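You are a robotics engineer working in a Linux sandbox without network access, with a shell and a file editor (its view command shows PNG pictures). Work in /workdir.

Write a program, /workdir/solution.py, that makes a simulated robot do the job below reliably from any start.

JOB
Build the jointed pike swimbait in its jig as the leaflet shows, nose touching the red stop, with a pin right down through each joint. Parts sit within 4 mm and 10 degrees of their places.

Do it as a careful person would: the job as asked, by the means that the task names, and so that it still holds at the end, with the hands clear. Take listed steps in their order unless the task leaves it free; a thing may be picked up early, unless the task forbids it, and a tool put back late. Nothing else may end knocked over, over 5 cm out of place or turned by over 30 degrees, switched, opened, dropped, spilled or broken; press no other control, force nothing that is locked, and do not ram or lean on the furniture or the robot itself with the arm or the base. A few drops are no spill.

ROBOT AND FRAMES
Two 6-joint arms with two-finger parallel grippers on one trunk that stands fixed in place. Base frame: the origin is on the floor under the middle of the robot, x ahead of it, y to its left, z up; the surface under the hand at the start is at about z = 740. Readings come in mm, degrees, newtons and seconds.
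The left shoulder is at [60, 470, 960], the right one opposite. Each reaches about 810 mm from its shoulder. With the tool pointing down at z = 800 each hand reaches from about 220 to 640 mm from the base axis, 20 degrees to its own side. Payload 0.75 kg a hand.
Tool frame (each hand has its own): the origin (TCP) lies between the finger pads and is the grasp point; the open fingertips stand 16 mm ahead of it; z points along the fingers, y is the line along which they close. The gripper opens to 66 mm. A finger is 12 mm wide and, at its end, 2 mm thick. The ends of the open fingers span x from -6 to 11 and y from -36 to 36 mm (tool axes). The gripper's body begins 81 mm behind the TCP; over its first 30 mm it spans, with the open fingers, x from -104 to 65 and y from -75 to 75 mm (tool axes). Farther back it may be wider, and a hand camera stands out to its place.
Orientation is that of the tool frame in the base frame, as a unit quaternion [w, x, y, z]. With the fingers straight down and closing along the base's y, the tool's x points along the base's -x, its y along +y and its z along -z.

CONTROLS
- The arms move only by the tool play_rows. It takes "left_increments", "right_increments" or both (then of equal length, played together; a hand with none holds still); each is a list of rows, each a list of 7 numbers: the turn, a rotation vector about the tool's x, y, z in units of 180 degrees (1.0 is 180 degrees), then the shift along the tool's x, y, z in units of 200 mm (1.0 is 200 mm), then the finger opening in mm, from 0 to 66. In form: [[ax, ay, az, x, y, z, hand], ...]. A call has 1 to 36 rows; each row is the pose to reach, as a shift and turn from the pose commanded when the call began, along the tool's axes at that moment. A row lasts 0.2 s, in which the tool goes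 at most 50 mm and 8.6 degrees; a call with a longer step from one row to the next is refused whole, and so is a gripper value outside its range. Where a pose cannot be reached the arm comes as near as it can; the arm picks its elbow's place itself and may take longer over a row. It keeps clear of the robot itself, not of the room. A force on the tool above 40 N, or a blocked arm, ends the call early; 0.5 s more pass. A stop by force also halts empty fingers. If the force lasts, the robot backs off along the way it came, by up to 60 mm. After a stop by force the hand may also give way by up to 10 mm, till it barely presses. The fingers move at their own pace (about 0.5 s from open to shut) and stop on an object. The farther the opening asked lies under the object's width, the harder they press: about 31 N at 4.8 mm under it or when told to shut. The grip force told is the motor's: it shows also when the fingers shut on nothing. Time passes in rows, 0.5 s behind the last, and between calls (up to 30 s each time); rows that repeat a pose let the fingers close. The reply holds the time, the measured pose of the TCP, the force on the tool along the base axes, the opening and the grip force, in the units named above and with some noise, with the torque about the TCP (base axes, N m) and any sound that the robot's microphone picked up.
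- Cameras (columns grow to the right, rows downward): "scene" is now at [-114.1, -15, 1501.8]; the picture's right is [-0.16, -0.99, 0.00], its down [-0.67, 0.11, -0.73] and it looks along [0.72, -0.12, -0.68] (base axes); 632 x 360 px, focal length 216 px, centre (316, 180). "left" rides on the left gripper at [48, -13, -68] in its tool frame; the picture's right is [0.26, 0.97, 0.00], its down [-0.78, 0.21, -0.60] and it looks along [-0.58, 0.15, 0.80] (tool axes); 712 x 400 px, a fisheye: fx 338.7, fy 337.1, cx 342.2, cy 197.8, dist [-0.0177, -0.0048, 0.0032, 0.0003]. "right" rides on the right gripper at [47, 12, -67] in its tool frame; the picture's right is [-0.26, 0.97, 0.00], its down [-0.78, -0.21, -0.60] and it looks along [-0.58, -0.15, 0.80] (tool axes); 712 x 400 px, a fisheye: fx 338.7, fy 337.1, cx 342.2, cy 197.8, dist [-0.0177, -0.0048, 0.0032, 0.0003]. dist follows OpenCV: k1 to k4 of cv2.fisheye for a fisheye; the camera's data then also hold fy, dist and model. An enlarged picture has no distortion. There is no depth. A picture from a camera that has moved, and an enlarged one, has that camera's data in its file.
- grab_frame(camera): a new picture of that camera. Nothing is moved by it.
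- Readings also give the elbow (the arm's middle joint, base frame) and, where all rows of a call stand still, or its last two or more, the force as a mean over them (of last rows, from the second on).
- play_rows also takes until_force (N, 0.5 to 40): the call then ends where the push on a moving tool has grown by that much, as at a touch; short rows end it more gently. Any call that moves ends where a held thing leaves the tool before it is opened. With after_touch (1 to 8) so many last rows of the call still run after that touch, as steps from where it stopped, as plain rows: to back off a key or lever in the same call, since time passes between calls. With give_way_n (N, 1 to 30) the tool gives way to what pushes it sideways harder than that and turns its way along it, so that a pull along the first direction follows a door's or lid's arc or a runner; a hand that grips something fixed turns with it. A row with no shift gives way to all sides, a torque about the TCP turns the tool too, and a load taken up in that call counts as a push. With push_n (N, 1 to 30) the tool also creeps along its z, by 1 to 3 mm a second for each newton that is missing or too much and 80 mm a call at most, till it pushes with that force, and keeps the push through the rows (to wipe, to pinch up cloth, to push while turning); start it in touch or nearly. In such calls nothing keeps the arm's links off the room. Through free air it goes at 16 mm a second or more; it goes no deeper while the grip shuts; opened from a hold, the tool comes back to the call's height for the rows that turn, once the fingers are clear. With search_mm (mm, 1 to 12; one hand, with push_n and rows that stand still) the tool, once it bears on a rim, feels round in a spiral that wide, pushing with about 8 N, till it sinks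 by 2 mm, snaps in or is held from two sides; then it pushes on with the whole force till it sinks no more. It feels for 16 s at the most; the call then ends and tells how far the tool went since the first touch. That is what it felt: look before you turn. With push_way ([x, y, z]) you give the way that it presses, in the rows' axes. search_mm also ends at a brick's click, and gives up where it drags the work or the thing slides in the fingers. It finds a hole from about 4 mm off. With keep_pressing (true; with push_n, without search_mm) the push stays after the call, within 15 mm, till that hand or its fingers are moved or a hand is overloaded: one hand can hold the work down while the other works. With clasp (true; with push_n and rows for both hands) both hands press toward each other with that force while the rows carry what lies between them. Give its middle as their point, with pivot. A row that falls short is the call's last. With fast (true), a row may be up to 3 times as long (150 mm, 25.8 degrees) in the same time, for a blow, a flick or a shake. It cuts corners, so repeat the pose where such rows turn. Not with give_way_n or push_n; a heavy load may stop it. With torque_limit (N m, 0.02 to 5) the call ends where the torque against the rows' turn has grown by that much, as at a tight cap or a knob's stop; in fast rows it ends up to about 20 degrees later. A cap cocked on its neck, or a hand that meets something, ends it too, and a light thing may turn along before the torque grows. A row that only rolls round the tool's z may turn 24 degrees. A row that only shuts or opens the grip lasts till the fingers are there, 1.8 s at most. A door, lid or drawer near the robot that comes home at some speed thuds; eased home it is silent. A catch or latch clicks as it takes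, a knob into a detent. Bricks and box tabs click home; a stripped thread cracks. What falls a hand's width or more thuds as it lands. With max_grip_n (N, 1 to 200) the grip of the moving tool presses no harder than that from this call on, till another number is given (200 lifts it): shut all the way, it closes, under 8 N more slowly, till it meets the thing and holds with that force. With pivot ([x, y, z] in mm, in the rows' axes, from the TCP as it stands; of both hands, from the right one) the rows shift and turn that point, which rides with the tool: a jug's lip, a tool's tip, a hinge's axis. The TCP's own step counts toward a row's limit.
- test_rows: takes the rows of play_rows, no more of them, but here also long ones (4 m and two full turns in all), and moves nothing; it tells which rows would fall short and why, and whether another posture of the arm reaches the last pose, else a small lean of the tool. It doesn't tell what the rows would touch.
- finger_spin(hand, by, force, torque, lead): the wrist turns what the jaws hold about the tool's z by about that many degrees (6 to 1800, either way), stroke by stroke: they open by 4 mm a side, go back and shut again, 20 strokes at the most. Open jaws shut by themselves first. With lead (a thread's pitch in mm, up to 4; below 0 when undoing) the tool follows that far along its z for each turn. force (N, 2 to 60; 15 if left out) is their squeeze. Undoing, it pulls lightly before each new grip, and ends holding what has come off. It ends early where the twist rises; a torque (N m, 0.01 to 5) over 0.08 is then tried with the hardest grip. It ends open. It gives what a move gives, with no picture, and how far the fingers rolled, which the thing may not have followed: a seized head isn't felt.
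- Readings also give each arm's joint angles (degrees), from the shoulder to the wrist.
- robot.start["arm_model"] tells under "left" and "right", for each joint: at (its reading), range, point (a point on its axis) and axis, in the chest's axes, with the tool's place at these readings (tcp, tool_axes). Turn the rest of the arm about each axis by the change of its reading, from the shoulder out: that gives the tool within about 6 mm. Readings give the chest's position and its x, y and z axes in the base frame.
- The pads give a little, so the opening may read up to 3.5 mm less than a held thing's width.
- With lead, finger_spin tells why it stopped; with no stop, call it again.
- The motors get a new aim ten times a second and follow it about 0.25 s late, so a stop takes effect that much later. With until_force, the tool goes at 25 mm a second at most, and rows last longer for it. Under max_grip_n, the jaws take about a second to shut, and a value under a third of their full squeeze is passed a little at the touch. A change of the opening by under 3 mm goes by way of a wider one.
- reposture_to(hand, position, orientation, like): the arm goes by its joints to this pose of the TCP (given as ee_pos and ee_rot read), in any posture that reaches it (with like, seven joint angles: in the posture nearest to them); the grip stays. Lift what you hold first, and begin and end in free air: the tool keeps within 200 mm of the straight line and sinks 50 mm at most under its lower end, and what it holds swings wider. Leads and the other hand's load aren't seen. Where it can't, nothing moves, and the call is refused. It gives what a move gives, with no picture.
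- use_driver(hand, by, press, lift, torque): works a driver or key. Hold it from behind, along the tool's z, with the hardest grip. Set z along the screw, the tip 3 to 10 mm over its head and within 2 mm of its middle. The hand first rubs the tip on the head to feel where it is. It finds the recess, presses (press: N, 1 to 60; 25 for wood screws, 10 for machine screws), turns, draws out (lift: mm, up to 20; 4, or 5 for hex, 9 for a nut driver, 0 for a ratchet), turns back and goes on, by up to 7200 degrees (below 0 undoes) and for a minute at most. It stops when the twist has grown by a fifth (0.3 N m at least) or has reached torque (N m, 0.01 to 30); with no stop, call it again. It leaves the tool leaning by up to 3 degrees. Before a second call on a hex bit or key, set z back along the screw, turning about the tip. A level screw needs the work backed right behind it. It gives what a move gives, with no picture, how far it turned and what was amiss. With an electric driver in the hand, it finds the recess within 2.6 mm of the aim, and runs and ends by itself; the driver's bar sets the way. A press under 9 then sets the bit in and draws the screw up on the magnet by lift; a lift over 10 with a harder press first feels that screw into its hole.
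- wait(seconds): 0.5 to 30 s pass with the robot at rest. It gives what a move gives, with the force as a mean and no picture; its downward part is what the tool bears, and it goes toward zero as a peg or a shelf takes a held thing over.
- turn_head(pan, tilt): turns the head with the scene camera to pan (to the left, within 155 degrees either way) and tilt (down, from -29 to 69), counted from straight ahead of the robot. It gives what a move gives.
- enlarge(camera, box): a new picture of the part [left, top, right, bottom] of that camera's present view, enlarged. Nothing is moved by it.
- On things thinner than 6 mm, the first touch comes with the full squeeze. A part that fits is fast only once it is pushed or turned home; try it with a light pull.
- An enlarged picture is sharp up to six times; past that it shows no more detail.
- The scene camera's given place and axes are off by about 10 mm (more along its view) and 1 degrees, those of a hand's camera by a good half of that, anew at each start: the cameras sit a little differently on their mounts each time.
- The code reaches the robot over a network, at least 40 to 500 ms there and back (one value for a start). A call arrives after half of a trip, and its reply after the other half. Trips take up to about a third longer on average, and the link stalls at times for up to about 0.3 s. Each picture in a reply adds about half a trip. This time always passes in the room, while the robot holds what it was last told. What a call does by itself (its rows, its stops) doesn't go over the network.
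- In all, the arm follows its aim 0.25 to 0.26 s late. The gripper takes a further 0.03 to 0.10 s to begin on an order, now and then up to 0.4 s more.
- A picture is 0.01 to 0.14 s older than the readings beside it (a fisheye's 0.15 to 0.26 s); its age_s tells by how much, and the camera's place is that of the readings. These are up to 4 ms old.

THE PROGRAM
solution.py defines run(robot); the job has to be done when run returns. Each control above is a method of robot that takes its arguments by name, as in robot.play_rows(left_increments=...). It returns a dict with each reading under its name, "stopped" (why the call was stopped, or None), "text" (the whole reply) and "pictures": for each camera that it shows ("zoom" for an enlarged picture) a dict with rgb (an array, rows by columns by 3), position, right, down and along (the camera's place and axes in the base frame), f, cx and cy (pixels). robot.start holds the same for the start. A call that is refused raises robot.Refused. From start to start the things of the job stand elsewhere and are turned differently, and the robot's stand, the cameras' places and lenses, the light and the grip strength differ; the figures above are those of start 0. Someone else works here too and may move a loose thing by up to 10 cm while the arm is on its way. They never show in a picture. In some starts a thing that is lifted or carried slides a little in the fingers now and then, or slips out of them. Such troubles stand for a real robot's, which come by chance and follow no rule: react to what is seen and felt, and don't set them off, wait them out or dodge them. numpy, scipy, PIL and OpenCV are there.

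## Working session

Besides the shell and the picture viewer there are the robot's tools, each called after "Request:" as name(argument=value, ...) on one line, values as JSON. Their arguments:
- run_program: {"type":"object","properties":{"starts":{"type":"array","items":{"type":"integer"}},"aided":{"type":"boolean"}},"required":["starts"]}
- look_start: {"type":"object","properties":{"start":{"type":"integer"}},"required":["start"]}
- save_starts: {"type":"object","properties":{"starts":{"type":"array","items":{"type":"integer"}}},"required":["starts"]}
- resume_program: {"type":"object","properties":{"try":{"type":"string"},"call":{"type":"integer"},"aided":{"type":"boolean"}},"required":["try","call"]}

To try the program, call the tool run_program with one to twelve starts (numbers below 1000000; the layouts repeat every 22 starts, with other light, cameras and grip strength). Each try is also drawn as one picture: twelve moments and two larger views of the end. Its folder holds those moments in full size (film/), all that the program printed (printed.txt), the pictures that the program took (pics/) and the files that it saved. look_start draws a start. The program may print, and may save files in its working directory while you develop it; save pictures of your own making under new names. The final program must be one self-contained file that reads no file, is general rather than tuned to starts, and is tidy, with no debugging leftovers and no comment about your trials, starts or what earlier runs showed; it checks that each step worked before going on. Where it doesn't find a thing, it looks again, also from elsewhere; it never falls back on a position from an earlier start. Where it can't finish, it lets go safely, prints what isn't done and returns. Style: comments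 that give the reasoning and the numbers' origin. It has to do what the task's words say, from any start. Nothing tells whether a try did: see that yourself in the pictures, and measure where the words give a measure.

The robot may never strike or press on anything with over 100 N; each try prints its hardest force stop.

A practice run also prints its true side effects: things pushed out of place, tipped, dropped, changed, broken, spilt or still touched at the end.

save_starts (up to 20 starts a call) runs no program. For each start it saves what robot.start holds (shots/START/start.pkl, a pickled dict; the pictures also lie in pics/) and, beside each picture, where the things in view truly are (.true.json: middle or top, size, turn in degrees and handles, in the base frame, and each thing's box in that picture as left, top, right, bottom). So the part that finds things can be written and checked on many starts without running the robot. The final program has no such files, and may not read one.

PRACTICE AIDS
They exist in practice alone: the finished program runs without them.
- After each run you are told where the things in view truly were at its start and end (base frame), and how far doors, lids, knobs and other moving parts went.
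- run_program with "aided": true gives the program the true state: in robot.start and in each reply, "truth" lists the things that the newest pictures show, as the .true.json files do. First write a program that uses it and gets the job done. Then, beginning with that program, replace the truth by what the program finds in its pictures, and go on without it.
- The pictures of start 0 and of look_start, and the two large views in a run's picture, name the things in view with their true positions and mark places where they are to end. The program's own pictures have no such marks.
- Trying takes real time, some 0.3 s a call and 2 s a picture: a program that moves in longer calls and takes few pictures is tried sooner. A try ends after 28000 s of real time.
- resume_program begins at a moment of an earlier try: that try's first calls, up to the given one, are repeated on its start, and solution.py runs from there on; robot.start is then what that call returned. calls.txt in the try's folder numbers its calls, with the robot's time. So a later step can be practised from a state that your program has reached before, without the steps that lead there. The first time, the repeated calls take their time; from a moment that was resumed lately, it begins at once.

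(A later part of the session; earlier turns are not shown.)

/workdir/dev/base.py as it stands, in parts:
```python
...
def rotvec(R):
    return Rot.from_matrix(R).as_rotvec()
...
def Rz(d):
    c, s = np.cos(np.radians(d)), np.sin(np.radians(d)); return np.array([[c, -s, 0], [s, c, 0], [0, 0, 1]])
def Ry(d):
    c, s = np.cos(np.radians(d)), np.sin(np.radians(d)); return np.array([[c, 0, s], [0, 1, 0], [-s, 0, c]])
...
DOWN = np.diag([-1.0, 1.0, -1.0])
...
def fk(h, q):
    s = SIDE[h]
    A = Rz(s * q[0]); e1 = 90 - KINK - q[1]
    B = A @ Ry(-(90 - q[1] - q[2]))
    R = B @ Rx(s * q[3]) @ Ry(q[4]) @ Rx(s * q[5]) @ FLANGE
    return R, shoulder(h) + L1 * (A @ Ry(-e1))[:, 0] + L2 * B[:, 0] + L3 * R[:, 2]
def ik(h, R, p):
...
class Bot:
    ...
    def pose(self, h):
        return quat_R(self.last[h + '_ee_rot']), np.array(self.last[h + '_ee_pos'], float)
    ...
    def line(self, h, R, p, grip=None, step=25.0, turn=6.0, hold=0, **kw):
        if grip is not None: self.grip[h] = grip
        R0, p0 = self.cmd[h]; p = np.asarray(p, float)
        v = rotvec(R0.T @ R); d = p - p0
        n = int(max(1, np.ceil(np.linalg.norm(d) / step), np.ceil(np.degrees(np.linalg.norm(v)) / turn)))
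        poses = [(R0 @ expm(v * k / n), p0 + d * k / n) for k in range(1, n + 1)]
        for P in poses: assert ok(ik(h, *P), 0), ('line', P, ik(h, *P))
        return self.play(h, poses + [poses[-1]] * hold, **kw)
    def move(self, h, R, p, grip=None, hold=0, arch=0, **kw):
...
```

View /workdir/pics/p.png

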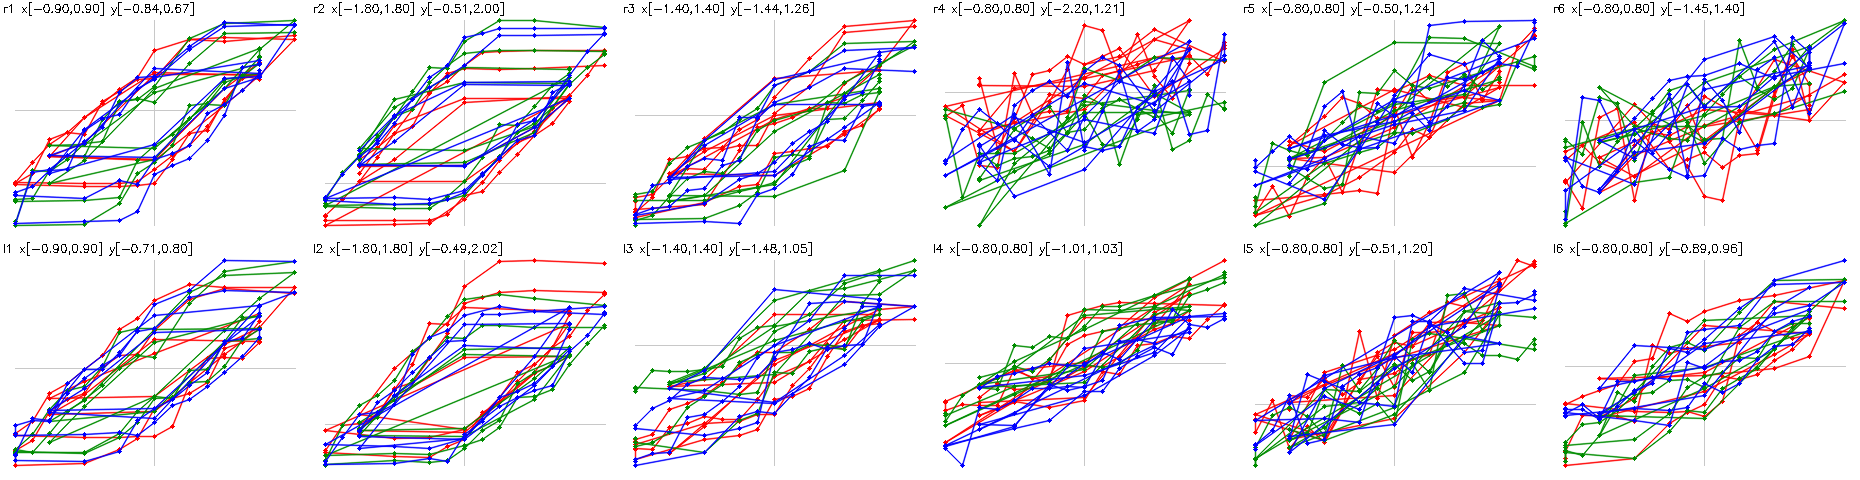

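```bash
cd /workdir; python3 - <<'EOF'
import sys,glob; sys.path.insert(0,'dev')
from base import *
D=pickle.load(open('runs/008_start1/data.pkl','rb'))
for h in ('right','left'):
  E=[d for d in D if d[0]==h][:32]
  q0=E[3][1];p0=fk(h,q0)[1]
  for d in E:
    R,p=fk(h,d[1])
    print('%5.2f'%((d[1]-q0)[0]/.45), 'q',d[2]-q0,'dq',d[2]-d[1],'pos',d[3][1]-p,'rot',np.degrees(rotvec(R.T@d[3][0])),'F',d[4])
EOF
```

```text
 2.00 q [0.55 1.92 0.89 0.5  0.9  0.36] dq [-0.35  0.12 -0.51 -0.3   0.1  -0.44] pos [ 4.07 -0.75  1.87] rot [ 0.26 -0.34 -0.32] F [-1.4, -1.9, 0.8]
 1.00 q [0.55 2.02 0.39 0.5  1.2  0.16] dq [ 0.1   1.12 -0.31  0.1   0.8  -0.24] pos [ -2.99  -0.79 -12.25] rot [-0.16  1.44 -0.2 ] F [-2.3, -1.3, 0.2]
 0.50 q [ 0.35  2.02  0.09  0.2   1.1  -0.04] dq [ 0.13  1.57 -0.26  0.    0.9  -0.24] pos [ -3.38  -2.   -17.69] rot [-0.06  2.12 -0.27] F [-0.3, -1.1, -1.6]
 0.00 q [ 0.05  1.72 -0.01  0.3   0.5  -0.54] dq [ 0.05  1.72 -0.01  0.3   0.5  -0.54] pos [ -3.7  -2.2 -21. ] rot [-0.22  2.24 -0.23] F [-0.2, 0.3, -2.9]
-0.25 q [ 0.05  1.42 -0.21 -0.3   0.5  -0.14] dq [ 0.17  1.64 -0.04 -0.2   0.6  -0.04] pos [ -4.19  -1.66 -19.92] rot [-0.01  2.13 -0.36] F [1.6, -0.1, -2.1]
-0.50 q [ 0.05  1.42 -0.51 -0.8   0.5   0.06] dq [ 0.28  1.87 -0.16 -0.6   0.7   0.26] pos [ -3.96  -1.4  -21.56] rot [ 0.12  2.33 -0.3 ] F [0.8, 0.1, -1.5]
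-0.75 q [-0.25  1.12 -0.71 -1.    0.3   0.06] dq [ 0.09  1.79 -0.19 -0.7   0.6   0.36] pos [ -2.51  -2.21 -20.82] rot [ 0.19  2.27 -0.37] F [1.5, 2.0, -3.0]
-1.00 q [-0.25  0.82 -0.71 -1.1   0.2  -0.14] dq [ 0.2   1.72 -0.01 -0.7   0.6   0.26] pos [ -3.65  -1.89 -20.88] rot [ 0.07  2.28 -0.48] F [1.3, 1.9, -2.8]
-1.25 q [-0.35  0.52 -0.81 -1.2   0.1  -0.34] dq [ 0.22  1.64  0.06 -0.7   0.6   0.16] pos [ -3.47  -2.15 -21.56] rot [ 0.08  2.32 -0.53] F [1.5, 1.7, -2.1]
-1.50 q [-0.45  0.32 -1.01 -1.1   0.1  -0.54] dq [ 0.23  1.67  0.04 -0.5   0.7   0.06] pos [ -4.17  -1.48 -21.56] rot [-0.09  2.42 -0.61] F [-0.1, 1.1, -3.4]
-1.75 q [-0.45  0.12 -1.21 -1.7   0.1  -0.04] dq [ 0.34  1.69  0.01 -1.    0.8   0.66] pos [ -4.46  -0.98 -21.36] rot [ 0.08  2.52 -0.57] F [0.7, 0.6, -2.7]
-2.00 q [-0.85 -0.18 -1.41 -0.3  -0.3  -1.54] dq [ 0.05  1.62 -0.01  0.5   0.5  -0.74] pos [ -3.03  -1.46 -20.08] rot [-0.23  2.06 -0.29] F [2.4, 2.7, -2.8]
-2.00 q [-0.85 -0.28 -1.41 -0.2  -0.3  -1.54] dq [ 0.05  1.52 -0.01  0.6   0.5  -0.74] pos [ -2.93  -1.26 -19.58] rot [-0.16  2.08 -0.15] F [1.4, 3.4, -2.4]
-2.00 q [-0.85 -0.28 -1.41 -0.2  -0.3  -1.54] dq [ 0.05  1.52 -0.01  0.6   0.5  -0.74] pos [ -2.73  -1.36 -19.18] rot [-0.23  1.9  -0.17] F [2.5, 3.4, -2.4]
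-1.00 q [-0.85 -0.28 -1.41 -0.5   0.1  -1.04] dq [-0.4   0.62 -0.71 -0.1   0.5  -0.64] pos [ 4.35 -2.29 -3.18] rot [ 0.38  0.33 -0.3 ] F [0.7, -0.8, 0.9]
-0.50 q [-0.65 -0.28 -1.21 -0.3   0.2  -0.74] dq [-0.42  0.17 -0.86 -0.1   0.4  -0.54] pos [ 6.24 -1.5   3.94] rot [ 0.35 -0.45 -0.24] F [0.0, 0.1, 0.8]
-0.25 q [-0.45 -0.18 -1.01 -0.7   0.2  -0.04] dq [-0.33  0.04 -0.84 -0.6   0.3   0.06] pos [ 5.81 -0.76  4.68] rot [ 0.46 -0.54 -0.25] F [0.3, -0.7, 1.5]
 0.00 q [-0.35  0.02 -0.51 -0.2   0.3  -0.14] dq [-0.35  0.02 -0.51 -0.2   0.3  -0.14] pos [ 5.  -1.5  3.4] rot [ 0.26 -0.31  0.04] F [-1.7, -0.9, 1.0]
 0.25 q [-0.25  0.32 -0.51 -0.3   0.7  -0.14] dq [-0.36  0.09 -0.69 -0.4   0.6  -0.24] pos [ 4.8  -1.61  2.61] rot [ 0.34 -0.1  -0.34] F [-1.6, -2.5, 1.6]
 0.50 q [ 0.05  0.72 -0.51 -1.2   0.8   1.06] dq [-0.17  0.27 -0.86 -1.4   0.6   0.86] pos [ 4.82 -0.6   2.11] rot [ 0.64 -0.15 -0.15] F [-0.7, -1.7, 1.1]
 0.75 q [ 0.05  0.72 -0.11 -0.3   0.8   0.36] dq [-0.28  0.04 -0.64 -0.6   0.5   0.06] pos [ 4.36 -1.25  2.89] rot [ 0.45 -0.25 -0.2 ] F [0.9, 1.3, 2.6]
 1.00 q [ 0.25  0.92 -0.01 -0.5   0.8   0.86] dq [-0.2   0.02 -0.71 -0.9   0.4   0.46] pos [ 4.81 -0.59  3.65] rot [ 0.4  -0.33 -0.19] F [0.3, -0.7, 1.6]
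 1.25 q [ 0.25  1.22  0.19 -0.7   0.7   1.06] dq [-0.31  0.09 -0.69 -1.2   0.2   0.56] pos [ 5.68 -0.99  3.81] rot [ 0.62 -0.51 -0.29] F [0.5, -0.7, 1.5]
 1.50 q [0.35 1.32 0.49 0.   0.7  0.76] dq [-0.32 -0.03 -0.56 -0.6   0.1   0.16] pos [ 5.06 -0.87  3.54] rot [ 0.39 -0.4  -0.17] F [-0.3, -1.0, 1.3]
 1.50 q [0.35 1.42 0.49 0.   0.8  0.76] dq [-0.32  0.07 -0.56 -0.6   0.2   0.16] pos [ 4.86 -0.97  3.04] rot [ 0.39 -0.4  -0.17] F [-1.2, -1.3, 0.5]
 1.50 q [0.35 1.42 0.49 0.   0.8  0.76] dq [-0.32  0.07 -0.56 -0.6   0.2   0.16] pos [ 4.76 -1.27  2.74] rot [ 0.41 -0.36 -0.12] F [0.4, -2.2, 0.9]
 0.00 q [ 0.15  1.42 -0.21 -0.2   0.5  -0.14] dq [ 0.15  1.42 -0.21 -0.2   0.5  -0.14] pos [ -2.5  -1.3 -16.1] rot [ 0.    1.67 -0.32] F [1.0, 1.5, -0.8]
-1.00 q [-0.25  0.92 -1.01 -1.1   0.1  -0.14] dq [ 0.2   1.82 -0.31 -0.7   0.5   0.26] pos [ -2.45  -0.99 -20.08] rot [ 0.14  2.05 -0.56] F [1.8, 2.6, -2.3]
-1.50 q [-0.25  0.42 -1.11 -2.3   0.1   0.56] dq [ 0.43  1.77 -0.06 -1.7   0.7   1.16] pos [ -4.37  -0.78 -21.86] rot [ 0.19  2.32 -0.73] F [1.3, 0.2, -2.5]
 0.00 q [-0.25  0.42 -0.91 -0.3   0.4  -0.14] dq [-0.25  0.42 -0.91 -0.3   0.4  -0.14] pos [ 4.5 -0.2  1.3] rot [ 0.22 -0.17 -0.22] F [2.3, 1.0, 0.2]
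 1.00 q [ 0.15  0.72  0.29 -0.3   0.6   0.46] dq [-0.3  -0.18 -0.41 -0.7   0.2   0.06] pos [ 4.51 -0.99  5.15] rot [ 0.43 -0.54 -0.37] F [0.3, 0.3, 1.7]
 1.50 q [ 0.45  1.32  0.69 -0.3   1.2   0.96] dq [-0.22 -0.03 -0.36 -0.9   0.6   0.36] pos [ 3.46 -1.97  2.34] rot [ 0.53  0.08 -0.27] F [-1.8, -3.1, 1.2]
 2.00 q [0.8  1.44 1.08 0.85 0.69 0.57] dq [-0.1  -0.36 -0.32  0.05 -0.11 -0.23] pos [ 2.84 -1.1   5.25] rot [-0.55 -0.52  0.28] F [-0.5, -0.5, 1.7]
 1.00 q [0.7  1.54 0.78 0.55 0.79 0.57] dq [0.25 0.64 0.08 0.15 0.39 0.17] pos [-4.44 -1.26 -6.59] rot [ 1.03  0.41 -0.29] F [-2.1, 0.7, -0.8]
 0.50 q [0.5  1.54 0.48 0.55 0.19 0.27] dq [ 0.27  1.09  0.13  0.35 -0.01  0.07] pos [ -3.8   -1.4  -10.86] rot [ 1.17  0.45 -0.58] F [0.3, -0.7, -1.8]
 0.00 q [ 0.1   1.54  0.18  0.45  0.49 -0.13] dq [ 0.1   1.54  0.18  0.45  0.49 -0.13] pos [ -5.8   0.5 -15.3] rot [ 2.02  0.66 -0.61] F [-0.5, 0.1, -2.8]
-0.25 q [ 0.1   1.34 -0.12  0.25  0.29 -0.13] dq [ 0.21  1.56  0.05  0.35  0.39 -0.03] pos [ -5.48  -0.28 -15.34] rot [ 1.8   0.78 -0.57] F [0.2, -0.8, -1.9]
-0.50 q [-0.    1.04 -0.22  0.05  0.09 -0.13] dq [0.22 1.49 0.13 0.25 0.29 0.07] pos [ -5.44  -0.17 -15.6 ] rot [ 1.74  0.87 -0.56] F [0.3, -0.6, -2.9]
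-0.75 q [-0.1   0.94 -0.52 -0.15  0.39 -0.23] dq [0.24 1.61 0.   0.15 0.69 0.07] pos [ -5.69   0.01 -15.48] rot [ 1.92  0.87 -0.6 ] F [-1.5, 0.4, -2.2]
-1.00 q [-0.2   0.54 -0.62 -0.05 -0.21 -0.23] dq [0.25 1.44 0.08 0.35 0.19 0.17] pos [ -4.02  -1.02 -14.17] rot [ 1.42  0.56 -0.66] F [1.1, -1.2, -1.5]
-1.25 q [-0.3   0.34 -0.72 -0.15 -0.11 -0.43] dq [0.26 1.46 0.15 0.35 0.39 0.07] pos [ -5.24  -0.76 -15.08] rot [ 1.78  0.73 -0.66] F [-0.9, 0.5, -2.4]
-1.50 q [-0.5   0.24 -1.12 -0.25 -0.01 -0.53] dq [ 0.17  1.59 -0.07  0.35  0.59  0.07] pos [ -5.54  -0.83 -15.5 ] rot [ 1.96  0.73 -0.7 ] F [-0.1, -0.2, -2.8]
-1.75 q [-0.6  -0.06 -1.12 -0.35 -0.11 -0.53] dq [0.19 1.51 0.1  0.35 0.59 0.17] pos [ -5.02  -0.51 -15.54] rot [ 1.96  0.75 -0.79] F [1.0, -0.1, -2.3]
-2.00 q [-0.6  -0.46 -1.22 -0.55 -0.41 -0.73] dq [0.3  1.34 0.18 0.25 0.39 0.07] pos [ -5.69  -1.01 -14.69] rot [ 1.8   0.83 -0.5 ] F [0.3, -1.6, -3.2]
-2.00 q [-0.6  -0.46 -1.22 -0.55 -0.41 -0.73] dq [0.3  1.34 0.18 0.25 0.39 0.07] pos [ -5.39  -1.01 -14.29] rot [ 1.62  0.66 -0.55] F [1.5, -1.0, -2.4]
-2.00 q [-0.6  -0.46 -1.22 -0.55 -0.41 -0.73] dq [0.3  1.34 0.18 0.25 0.39 0.07] pos [ -5.19  -1.11 -13.89] rot [ 1.62  0.66 -0.55] F [0.8, -1.8, -1.7]
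-1.00 q [-0.6  -0.46 -1.22 -0.25 -0.11 -0.73] dq [-0.15  0.44 -0.52  0.15  0.29 -0.33] pos [ 1.78 -0.12 -0.67] rot [ 0.25 -0.09  0.01] F [1.6, -0.3, 0.0]
-0.50 q [-0.5  -0.46 -0.92 -0.15 -0.01 -0.53] dq [-0.28 -0.01 -0.57  0.05  0.19 -0.33] pos [3.16 0.43 3.4 ] rot [-0.35 -0.21  0.15] F [1.9, -1.9, 1.1]
-0.25 q [-0.3  -0.46 -0.82 -0.05  0.09 -0.23] dq [-0.19 -0.24 -0.65  0.05  0.19 -0.13] pos [ 3.42 -0.38  5.76] rot [-0.46 -0.47  0.1 ] F [-0.7, 0.3, 0.9]
 0.00 q [-0.2  -0.26 -0.32 -0.05 -0.01 -0.13] dq [-0.2  -0.26 -0.32 -0.05 -0.01 -0.13] pos [3.4 0.5 5.1] rot [-0.63 -0.32  0.14] F [-0.6, 0.3, 1.0]
 0.25 q [-0.2  -0.06 -0.32  0.25  0.29 -0.03] dq [-0.31 -0.29 -0.5   0.15  0.19 -0.13] pos [3.69 0.46 6.23] rot [-0.43 -0.59  0.02] F [-0.4, 0.8, 1.2]
 0.50 q [-0.    0.04 -0.02  0.35  0.09  0.07] dq [-0.23 -0.41 -0.37  0.15 -0.11 -0.13] pos [ 4.2  -0.3   6.64] rot [-0.76 -0.63  0.1 ] F [-0.2, -0.1, 0.3]
 0.75 q [-0.    0.54 -0.02  0.35  0.89  0.07] dq [-0.34 -0.14 -0.55  0.05  0.59 -0.23] pos [2.82 1.23 4.93] rot [-0.1  -0.29  0.13] F [-2.0, 1.9, 1.0]
 1.00 q [ 0.2   0.64 -0.02  0.35  0.89  0.37] dq [-0.25 -0.26 -0.72 -0.05  0.49 -0.03] pos [ 3.36 -0.16  6.51] rot [-0.34 -0.4   0.27] F [-0.7, 0.7, 1.9]
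 1.25 q [0.4  0.74 0.58 0.45 0.59 0.37] dq [-0.16 -0.39 -0.3  -0.05  0.09 -0.13] pos [3.41 0.23 6.07] rot [-0.6  -0.36  0.25] F [1.9, -1.6, 2.0]
 1.50 q [0.4  0.84 0.78 0.85 0.79 0.37] dq [-0.28 -0.51 -0.27  0.25  0.19 -0.23] pos [3.17 0.5  6.41] rot [-0.48 -0.57  0.08] F [1.5, 0.3, 1.1]
 1.50 q [0.4  0.84 0.88 0.85 0.79 0.37] dq [-0.28 -0.51 -0.17  0.25  0.19 -0.23] pos [2.97 0.5  6.11] rot [-0.47 -0.55  0.16] F [0.8, 0.3, 1.5]
 1.50 q [0.4  0.84 0.88 0.85 0.69 0.37] dq [-0.28 -0.51 -0.17  0.25  0.09 -0.23] pos [2.67 0.6  5.81] rot [-0.47 -0.55  0.16] F [-0.2, -0.4, 0.7]
 0.00 q [ 0.2   0.84  0.58  0.35  0.29 -0.03] dq [ 0.2   0.84  0.58  0.35  0.29 -0.03] pos [ -6.1   0.5 -11.3] rot [ 1.55  0.66 -0.51] F [-1.9, 0.9, -2.1]
-1.00 q [-0.3   0.34 -0.22  0.05 -0.21 -0.13] dq [0.15 1.24 0.48 0.45 0.19 0.27] pos [ -5.32  -0.22 -13.87] rot [ 1.61  0.66 -0.95] F [-0.5, -0.1, -2.1]
-1.50 q [-0.5  -0.16 -0.42 -0.25 -0.41 -0.63] dq [ 0.17  1.19  0.63  0.35  0.19 -0.03] pos [ -5.54   1.07 -15.1 ] rot [ 1.78  0.75 -0.74] F [0.6, 0.3, -1.5]
 0.00 q [-0.2  -0.16 -0.32 -0.05 -0.01 -0.23] dq [-0.2  -0.16 -0.32 -0.05 -0.01 -0.23] pos [3.3 0.4 3.5] rot [-0.54 -0.26  0.2 ] F [1.8, -0.7, 1.9]
 1.00 q [0.3  0.34 0.58 0.55 0.29 0.17] dq [-0.15 -0.56 -0.12  0.15 -0.11 -0.23] pos [ 2.56 -0.06  6.61] rot [-0.67 -0.58  0.26] F [0.4, 0.0, 1.4]
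 1.50 q [0.5  0.84 0.68 0.55 0.69 0.47] dq [-0.18 -0.51 -0.37 -0.05  0.09 -0.13] pos [ 3.07 -0.4   6.91] rot [-0.59 -0.39  0.34] F [1.2, 0.4, 2.2]
```

```bash
cd /workdir; cat > dev/a5b.py <<'EOF'
import sys,glob; sys.path.insert(0,'dev')
from base import *
Ds=[pickle.load(open(f'runs/008_start{s}/data.pkl','rb')) for s in range(3)]
for h in ('right','left'):
    X=[]
    for D in Ds:
        E=[d for d in D if d[0]==h]
        X.append(np.array([d[2]-d[1] for d in E]))
    for j in range(6):
        d=[np.diff(x[:,j]) for x in X]
        print(h,j,np.corrcoef(d)[[0,0,1],[1,2,2]], np.std(d))
    # correlation of scatter between joints
    x=np.vstack([np.diff(x,axis=0) for x in X]); print(np.corrcoef(x.T))
# hypothesis: quaternion rounding of the absolute command
for D in Ds:
  for h in ('right','left'):
    E=[d for d in D if d[0]==h]
    dq=np.array([d[2]-d[1] for d in E])
    for nd in (2,3):
        alt=[]
        for d in E:
            R,p=fk(h,d[1]); qq=np.round(Rot.from_matrix(R).as_quat(),nd)
            alt.append(d[2]-ik(h,Rot.from_quat(qq).as_matrix(),p))
        print(h,nd,np.diff(dq,axis=0).std(0),np.diff(alt,axis=0).std(0))
EOF
python3 dev/a5b.py
```

```text
right 0 [0.81 0.87 0.76] 0.21368964716644998
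right 1 [0.97 0.96 0.97] 0.4992437101005576
right 2 [0.57 0.66 0.74] 0.3192892641802517
right 3 [ 0.09 -0.09 -0.29] 0.5351150218034687
right 4 [0.18 0.3  0.1 ] 0.24836071264957663
right 5 [-0.01 -0.   -0.22] 0.46957545271458884
[[ 1.    0.08  0.71 -0.24  0.1   0.32]
 [ 0.08  1.   -0.21 -0.02  0.55  0.13]
 [ 0.71 -0.21  1.    0.03 -0.31  0.03]
 [-0.24 -0.02  0.03  1.    0.   -0.92]
 [ 0.1   0.55 -0.31  0.    1.    0.1 ]
 [ 0.32  0.13  0.03 -0.92  0.1   1.  ]]
left 0 [0.82 0.88 0.84] 0.20716093226631882
left 1 [0.96 0.95 0.95] 0.5020221698922228
left 2 [0.64 0.68 0.77] 0.3090936729974382
left 3 [0.23 0.25 0.23] 0.17973693719177755
left 4 [0.09 0.15 0.3 ] 0.2388031803216213
left 5 [0.56 0.6  0.73] 0.20968541680546854
[[ 1.   -0.09  0.81 -0.25 -0.15  0.76]
 [-0.09  1.   -0.22  0.5   0.46 -0.05]
 [ 0.81 -0.22  1.   -0.11 -0.4   0.55]
 [-0.25  0.5  -0.11  1.    0.17 -0.38]
 [-0.15  0.46 -0.4   0.17  1.   -0.05]
 [ 0.76 -0.05  0.55 -0.38 -0.05  1.  ]]
right 2 [0.22 0.49 0.31 0.5  0.26 0.44] [0.24 0.51 0.51 1.09 0.88 1.06]
right 3 [0.22 0.49 0.31 0.5  0.26 0.44] [0.22 0.49 0.31 0.52 0.26 0.46]
left 2 [0.21 0.51 0.27 0.19 0.23 0.24] [0.27 0.56 0.57 0.59 0.63 0.65]
left 3 [0.21 0.51 0.27 0.19 0.23 0.24] [0.21 0.51 0.28 0.19 0.22 0.24]
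right 2 [0.2  0.5  0.32 0.46 0.23 0.42] [0.22 0.53 0.57 1.28 0.83 1.23]
right 3 [0.2  0.5  0.32 0.46 0.23 0.42] [0.2  0.5  0.32 0.52 0.24 0.47]
left 2 [0.19 0.51 0.31 0.16 0.24 0.19] [0.24 0.56 0.64 0.59 0.75 0.62]
left 3 [0.19 0.51 0.31 0.16 0.24 0.19] [0.19 0.51 0.31 0.17 0.23 0.2 ]
right 2 [0.22 0.51 0.33 0.63 0.25 0.54] [0.24 0.54 0.59 1.31 0.86 1.27]
right 3 [0.22 0.51 0.33 0.63 0.25 0.54] [0.22 0.51 0.34 0.62 0.25 0.53]
left 2 [0.22 0.48 0.34 0.19 0.24 0.2 ] [0.27 0.53 0.62 0.59 0.71 0.65]
left 3 [0.22 0.48 0.34 0.19 0.24 0.2 ] [0.22 0.47 0.35 0.2  0.26 0.21]
```

```bash
cd /workdir; python3 - <<'EOF'
import sys,glob; sys.path.insert(0,'dev')
from base import *
L=pickle.load(open('runs/006_start0/log.pkl','rb'))
for n,tag,kw,e,cmd,last in L[-50:-14]:
    if n in('play_rows','wait'):
        q=ik('right',*cmd['right']); m=np.delete(e['right_joint angles'],2)
        print(n[:4],cmd['right'][1]-[485,40,880],'q',m,'dq',m-q,'pos',np.array(e['right_ee_pos'])-[485,40,880])
EOF
```

```text
play [0. 0. 0.] q [50.  42.2 70.9 -0.5 22.3  0.6] dq [-0.25 -0.5   0.29 -0.03  0.61 -0.01] pos [ 1.3 -3.5  2.2]
play [0. 0. 0.] q [50.  42.2 70.9 -0.3 22.1  0.3] dq [-0.25 -0.5   0.29  0.17  0.41 -0.31] pos [ 1.2 -2.7  2.5]
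wait [0. 0. 0.] q [50.  42.3 70.8 -0.3 22.1  0.3] dq [-0.25 -0.4   0.19  0.17  0.41 -0.31] pos [ 1.  -2.4  2.3]
wait [0. 0. 0.] q [50.  42.3 70.8 -0.3 22.1  0.3] dq [-0.25 -0.4   0.19  0.17  0.41 -0.31] pos [ 1.1 -2.2  2.1]
wait [0. 0. 0.] q [50.1 42.3 70.8 -0.3 22.1  0.3] dq [-0.15 -0.4   0.19  0.17  0.41 -0.31] pos [ 1. -2.  2.]
wait [0. 0. 0.] q [50.1 42.4 70.7 -0.3 22.1  0.3] dq [-0.15 -0.3   0.09  0.17  0.41 -0.31] pos [ 0.9 -1.8  1.8]
play [1. 0. 0.] q [50.1 42.4 70.7 -0.1 22.1  0.1] dq [-0.06 -0.43  0.34  0.21  0.29 -0.3 ] pos [ 0.5 -1.8  2.1]
play [2. 0. 0.] q [50.1 42.5 70.7  0.  22.1 -0.1] dq [ 0.02 -0.46  0.58  0.15  0.18 -0.29] pos [ 0.4 -1.5  1.3]
play [3. 0. 0.] q [50.1 42.6 70.6  0.2 22.1 -0.3] dq [ 0.1  -0.49  0.73  0.19  0.06 -0.29] pos [ 0.6 -1.2  0.5]
play [4. 0. 0.] q [50.1 42.8 70.2  0.4 22.3 -0.6] dq [ 0.19 -0.42  0.58  0.23  0.14 -0.38] pos [ 0.9 -0.2  0.5]
play [6. 0. 0.] q [50.1 43.1 69.6  0.7 22.6 -1. ] dq [ 0.36 -0.38  0.48  0.23  0.2  -0.38] pos [1.8 1.3 0.5]
play [8. 0. 0.] q [49.9 43.4 68.9  1.1 22.9 -1.5] dq [ 0.32 -0.35  0.28  0.33  0.26 -0.49] pos [4.3 1.4 1. ]
play [7. 0. 0.] q [49.8 43.5 68.9  1.  22.9 -1.4] dq [ 0.14 -0.11  0.03  0.38  0.38 -0.58] pos [4.6 1.3 1. ]
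play [6. 0. 0.] q [49.8 43.5 68.9  0.9 22.9 -1.2] dq [ 0.06  0.02 -0.22  0.43  0.5  -0.58] pos [4.7 1.2 0.9]
play [4. 0. 0.] q [49.8 43.5 69.   0.7 22.8 -0.8] dq [-0.11  0.28 -0.62  0.53  0.64 -0.58] pos [ 4.5  0.4 -0.5]
play [2. 0. 0.] q [49.8 43.5 69.4  0.3 22.7 -0.4] dq [-0.28  0.54 -0.72  0.45  0.78 -0.59] pos [ 4.4 -0.8 -2.5]
play [0. 0. 0.] q [49.9 43.5 69.7  0.1 22.6 -0.1] dq [-0.35  0.8  -0.91  0.57  0.91 -0.71] pos [ 3.7 -1.7 -4.2]
play [-2.  0.  0.] q [50.  43.5 70.1 -0.3 22.4  0.4] dq [-0.42  1.05 -0.99  0.5   0.93 -0.64] pos [ 1.8 -2.4 -7.2]
play [-4.  0.  0.] q [50.2 43.5 70.7 -0.6 22.   0.8] dq [-0.39  1.31 -0.87  0.54  0.76 -0.68] pos [ -0.7  -2.5 -10. ]
play [0. 0. 0.] q [50.2 43.4 70.7 -0.3 22.3  0.8] dq [-0.05  0.7   0.09  0.17  0.61  0.19] pos [ -1.1  -2.5 -10.2]
play [0. 1. 0.] q [50.2 43.4 70.6 -0.3 22.3  0.8] dq [-0.12  0.54  0.29  0.3   0.47  0.02] pos [-1.  -2.4 -9.8]
play [0. 2. 0.] q [50.2 43.4 70.2 -0.3 22.5  0.7] dq [-0.19  0.39  0.18  0.43  0.53 -0.25] pos [-0.5 -1.1 -7.6]
play [0. 3. 0.] q [50.2 43.4 69.9 -0.4 22.6  0.7] dq [-0.26  0.23  0.18  0.46  0.49 -0.42] pos [ 0.3 -0.5 -5.7]
play [0. 4. 0.] q [50.2 43.4 69.7 -0.5 22.7  0.7] dq [-0.33  0.08  0.27  0.48  0.44 -0.58] pos [ 1.2  0.4 -3.8]
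play [0. 6. 0.] q [50.2 43.4 69.  -0.6 23.   0.9] dq [-0.46 -0.24  0.18  0.62  0.46 -0.7 ] pos [2.8 2.  0.6]
play [0. 8. 0.] q [50.3 43.7 68.3 -0.9 23.3  1.2] dq [-0.5  -0.26  0.08  0.56  0.46 -0.71] pos [2.8 4.  0.9]
play [0. 7. 0.] q [50.3 43.8 68.3 -0.9 23.3  1.2] dq [-0.43  0.   -0.22  0.44  0.61 -0.56] pos [2.8 4.1 0.9]
play [0. 6. 0.] q [50.4 43.8 68.3 -0.8 23.3  1.2] dq [-0.26  0.16 -0.52  0.42  0.76 -0.4 ] pos [2.5 4.3 0.8]
play [0. 4. 0.] q [50.4 43.8 68.3 -0.7 23.2  1.2] dq [-0.13  0.48 -1.13  0.28  0.94 -0.08] pos [2.5 4.5 0.7]
play [0. 2. 0.] q [50.4 43.8 69.  -0.4 22.9  0.9] dq [ 0.01  0.79 -1.02  0.33  0.93 -0.05] pos [ 0.8  3.  -3.6]
play [0. 0. 0.] q [50.4 43.8 69.6 -0.1 22.5  0.4] dq [ 0.15  1.1  -1.01  0.37  0.81 -0.21] pos [-0.6  1.8 -7. ]
play [ 0. -2.  0.] q [50.4 43.7 70.6  0.1 22.2  0.2] dq [ 0.29  1.3  -0.59  0.31  0.78 -0.07] pos [ -3.4  -0.5 -12.5]
play [ 0. -4.  0.] q [50.3 43.5 71.1  0.4 21.9 -0.2] dq [ 0.34  1.41 -0.66  0.33  0.76 -0.11] pos [ -3.7  -1.8 -13.2]
play [0. 0. 0.] q [50.3 43.5 70.6  0.  22.3  0. ] dq [ 0.05  0.8  -0.01  0.47  0.61 -0.61] pos [ -2.2  -1.2 -10.2]
```

```bash
cd /workdir && cat > dev/e6.py <<'EOF'
def run(robot):
    b = Bot(robot)
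    data = []
    h, R, p = 'right', Rz(50) @ Ry(-45) @ DOWN, np.array([485., 40, 870])
    b.move('left', DOWN, [300, 420, 1000])
    b.move(h, R, p, hold=8)
    q0 = ik(h, R, p); q = q0.copy()
    for j, st, n in ((4, 0.06, 16), (4, -0.06, 16), (3, 0.15, 14), (3, -0.15, 14), (0, 0.06, 14), (0, -0.06, 20), (1, 0.1, 10)):
        for k in range(n):
            q[j] += st
            r = b.line(h, *fk(h, q), hold=1, quiet=True)
            m = np.delete(r[h + '_joint angles'], 2)
            print(j, '%5.2f' % (q - q0)[j], 'q', m - q0, 'pos', R.T @ (b.pose(h)[1] - p), 'cmd', R.T @ (fk(h, q)[1] - p))
EOF
cat dev/base.py dev/e6.py > solution.py
```

```text
(no output)
```

Request:
run_program(starts=[1], aided=true)

```text
start 1: the program ran to its end; ended at 115 s after 106 calls; force stops 0; side effects: none; picture: runs/009_start1/film.png
truly, at the start (base frame, mm): pike head middle [455.0, 333.0, 772.0], turned -76.0 degrees; pike chest segment middle [609.0, 330.0, 773.0], turned -9.0 degrees; pike belly segment middle [442.0, -223.0, 773.0], turned 150.0 degrees; pike tail segment middle [519.0, 341.0, 772.0], turned -115.0 degrees; tail fin middle [600.0, 72.0, 774.0], turned -90.0 degrees; swimbait jig middle [485.0, 47.0, 771.0], turned -90.0 degrees; swimbait board middle [530.0, 50.0, 756.0], turned -90.0 degrees; black lead middle [521.0, -415.0, 742.0]; yellow lead middle [520.0, -500.0, 742.0]; black plug middle [646.0, -395.0, 747.0], turned -90.0 degrees; black plug middle [646.0, -435.0, 747.0], turned -90.0 degrees
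truly, at the end (base frame, mm): pike head middle [455.0, 333.0, 772.0], turned -76.0 degrees; pike chest segment middle [609.0, 330.0, 773.0], turned -9.0 degrees; pike belly segment middle [442.0, -223.0, 773.0], turned 150.0 degrees; pike tail segment middle [519.0, 341.0, 772.0], turned -115.0 degrees; tail fin middle [600.0, 72.0, 774.0], turned -90.0 degrees; dorsal fin middle [600.0, -22.0, 779.0], turned -90.0 degrees; swimbait jig middle [485.0, 47.0, 771.0], turned -90.0 degrees; swimbait board middle [530.0, 50.0, 756.0], turned -90.0 degrees; swimbait leaflet middle [811.0, 74.0, 873.0], turned -91.0 degrees; yellow lead middle [520.0, 515.0, 742.0]; black lead middle [521.0, 600.0, 742.0]; yellow plug middle [648.0, 495.0, 747.0], turned -90.0 degrees; yellow plug middle [648.0, 535.0, 747.0], turned -90.0 degrees
6  -0.34] pos [3.14 6.29 2.51] cmd [ 0.04  6.95 -0.04]
0  0.54 q [ 0.55  0.42 -0.31  0.3   0.6  -0.64] pos [3.18 6.5  2.48] cmd [ 0.04  6.26 -0.04]
0  0.48 q [ 0.55  0.42 -0.31 -1.1   0.6   0.66] pos [3.18 4.8  2.47] cmd [ 0.03  5.56 -0.03]
0  0.42 q [ 0.55  0.52 -0.41 -0.6   0.7   0.36] pos [3.39 5.38 2.55] cmd [ 0.02  4.87 -0.02]
0  0.36 q [ 0.55  0.52 -0.41 -0.4   0.7   0.16] pos [3.36 5.59 2.44] cmd [ 0.02  4.17 -0.02]
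0  0.30 q [ 0.45  0.52 -0.41 -0.2   0.7  -0.04] pos [3.31 5.52 2.49] cmd [ 0.01  3.48 -0.01]
0  0.24 q [ 0.45  0.52 -0.41 -0.2   0.7  -0.04] pos [3.32 5.38 2.48] cmd [ 0.01  2.78 -0.01]
0  0.18 q [ 0.25  0.52 -0.41  0.1   0.7  -0.54] pos [3.4  3.53 2.54] cmd [ 0.01  2.09 -0.01]
0  0.12 q [ 0.25  0.52 -0.41  0.2   0.7  -0.64] pos [3.4  3.53 2.54] cmd [ 0.    1.39 -0.  ]
0  0.06 q [ 0.25  0.52 -0.21 -0.1   0.2  -0.44] pos [3.02 2.77 3.06] cmd [ 0.   0.7 -0. ]
0  0.00 q [ 0.15  0.52 -0.21 -0.7   0.5   0.16] pos [4.02 0.78 2.91] cmd [-0.  0.  0.]
0 -0.06 q [ 0.15  0.52 -0.21 -0.9   0.6   0.26] pos [4.33 0.44 2.88] cmd [-0.  -0.7  0. ]
0 -0.12 q [ 0.15  0.52 -0.31 -0.9   0.7   0.26] pos [4.4  0.44 2.95] cmd [-0.   -1.39  0.  ]
0 -0.18 q [ 0.05  0.52 -0.31 -0.7   0.7   0.26] pos [4.06 0.07 2.87] cmd [-0.   -2.09  0.  ]
0 -0.24 q [ 0.05  0.52 -0.31 -0.5   0.7   0.06] pos [ 3.98 -0.57  2.81] cmd [-0.   -2.78  0.  ]
0 -0.30 q [-0.05  0.52 -0.31 -0.4   0.7  -0.04] pos [ 3.99 -1.49  2.8 ] cmd [-0.   -3.48  0.  ]
0 -0.36 q [-0.15  0.52 -0.31 -0.6   0.5   0.06] pos [ 3.13 -2.33  2.95] cmd [-0.   -4.17  0.  ]
1  0.10 q [-0.15  0.52 -0.31 -0.6   0.3   0.06] pos [ 2.79 -2.36  3.  ] cmd [ 0.93 -4.17  0.71]
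1  0.20 q [-0.15  0.52 -0.21 -0.6  -0.    0.16] pos [ 2.6  -2.52  3.19] cmd [ 1.86 -4.17  1.41]
1  0.30 q [-0.15  0.52 -0.21 -1.1   0.6   0.56] pos [ 4.64 -2.9   3.28] cmd [ 2.8  -4.17  2.12]
1  0.40 q [-0.15  0.52 -0.21 -1.1   0.6   0.56] pos [ 4.6  -2.97  3.32] cmd [ 3.73 -4.17  2.82]
1  0.50 q [-0.15  0.52 -0.21 -1.2   0.3   0.56] pos [ 3.78 -3.51  3.15] cmd [ 4.67 -4.17  3.52]
1  0.60 q [-0.15  0.52 -0.21 -1.2   0.2   0.66] pos [ 3.69 -3.66  3.24] cmd [ 5.6  -4.17  4.22]
1  0.70 q [-0.15  0.52 -0.21 -1.2   0.1   0.66] pos [ 3.66 -3.68  3.41] cmd [ 6.54 -4.17  4.92]
1  0.80 q [-0.15  0.62 -0.21 -1.    0.1   0.46] pos [ 4.32 -3.18  4.03] cmd [ 7.48 -4.17  5.61]
1  0.90 q [-0.15  0.62 -0.11 -0.8   0.1   0.36] pos [ 4.68 -3.09  4.09] cmd [ 8.42 -4.17  6.31]
1  1.00 q [-0.25  0.82 -0.11 -0.5   0.6   0.06] pos [ 8.12 -3.23  5.31] cmd [ 9.36 -4.17  7.  ]
```

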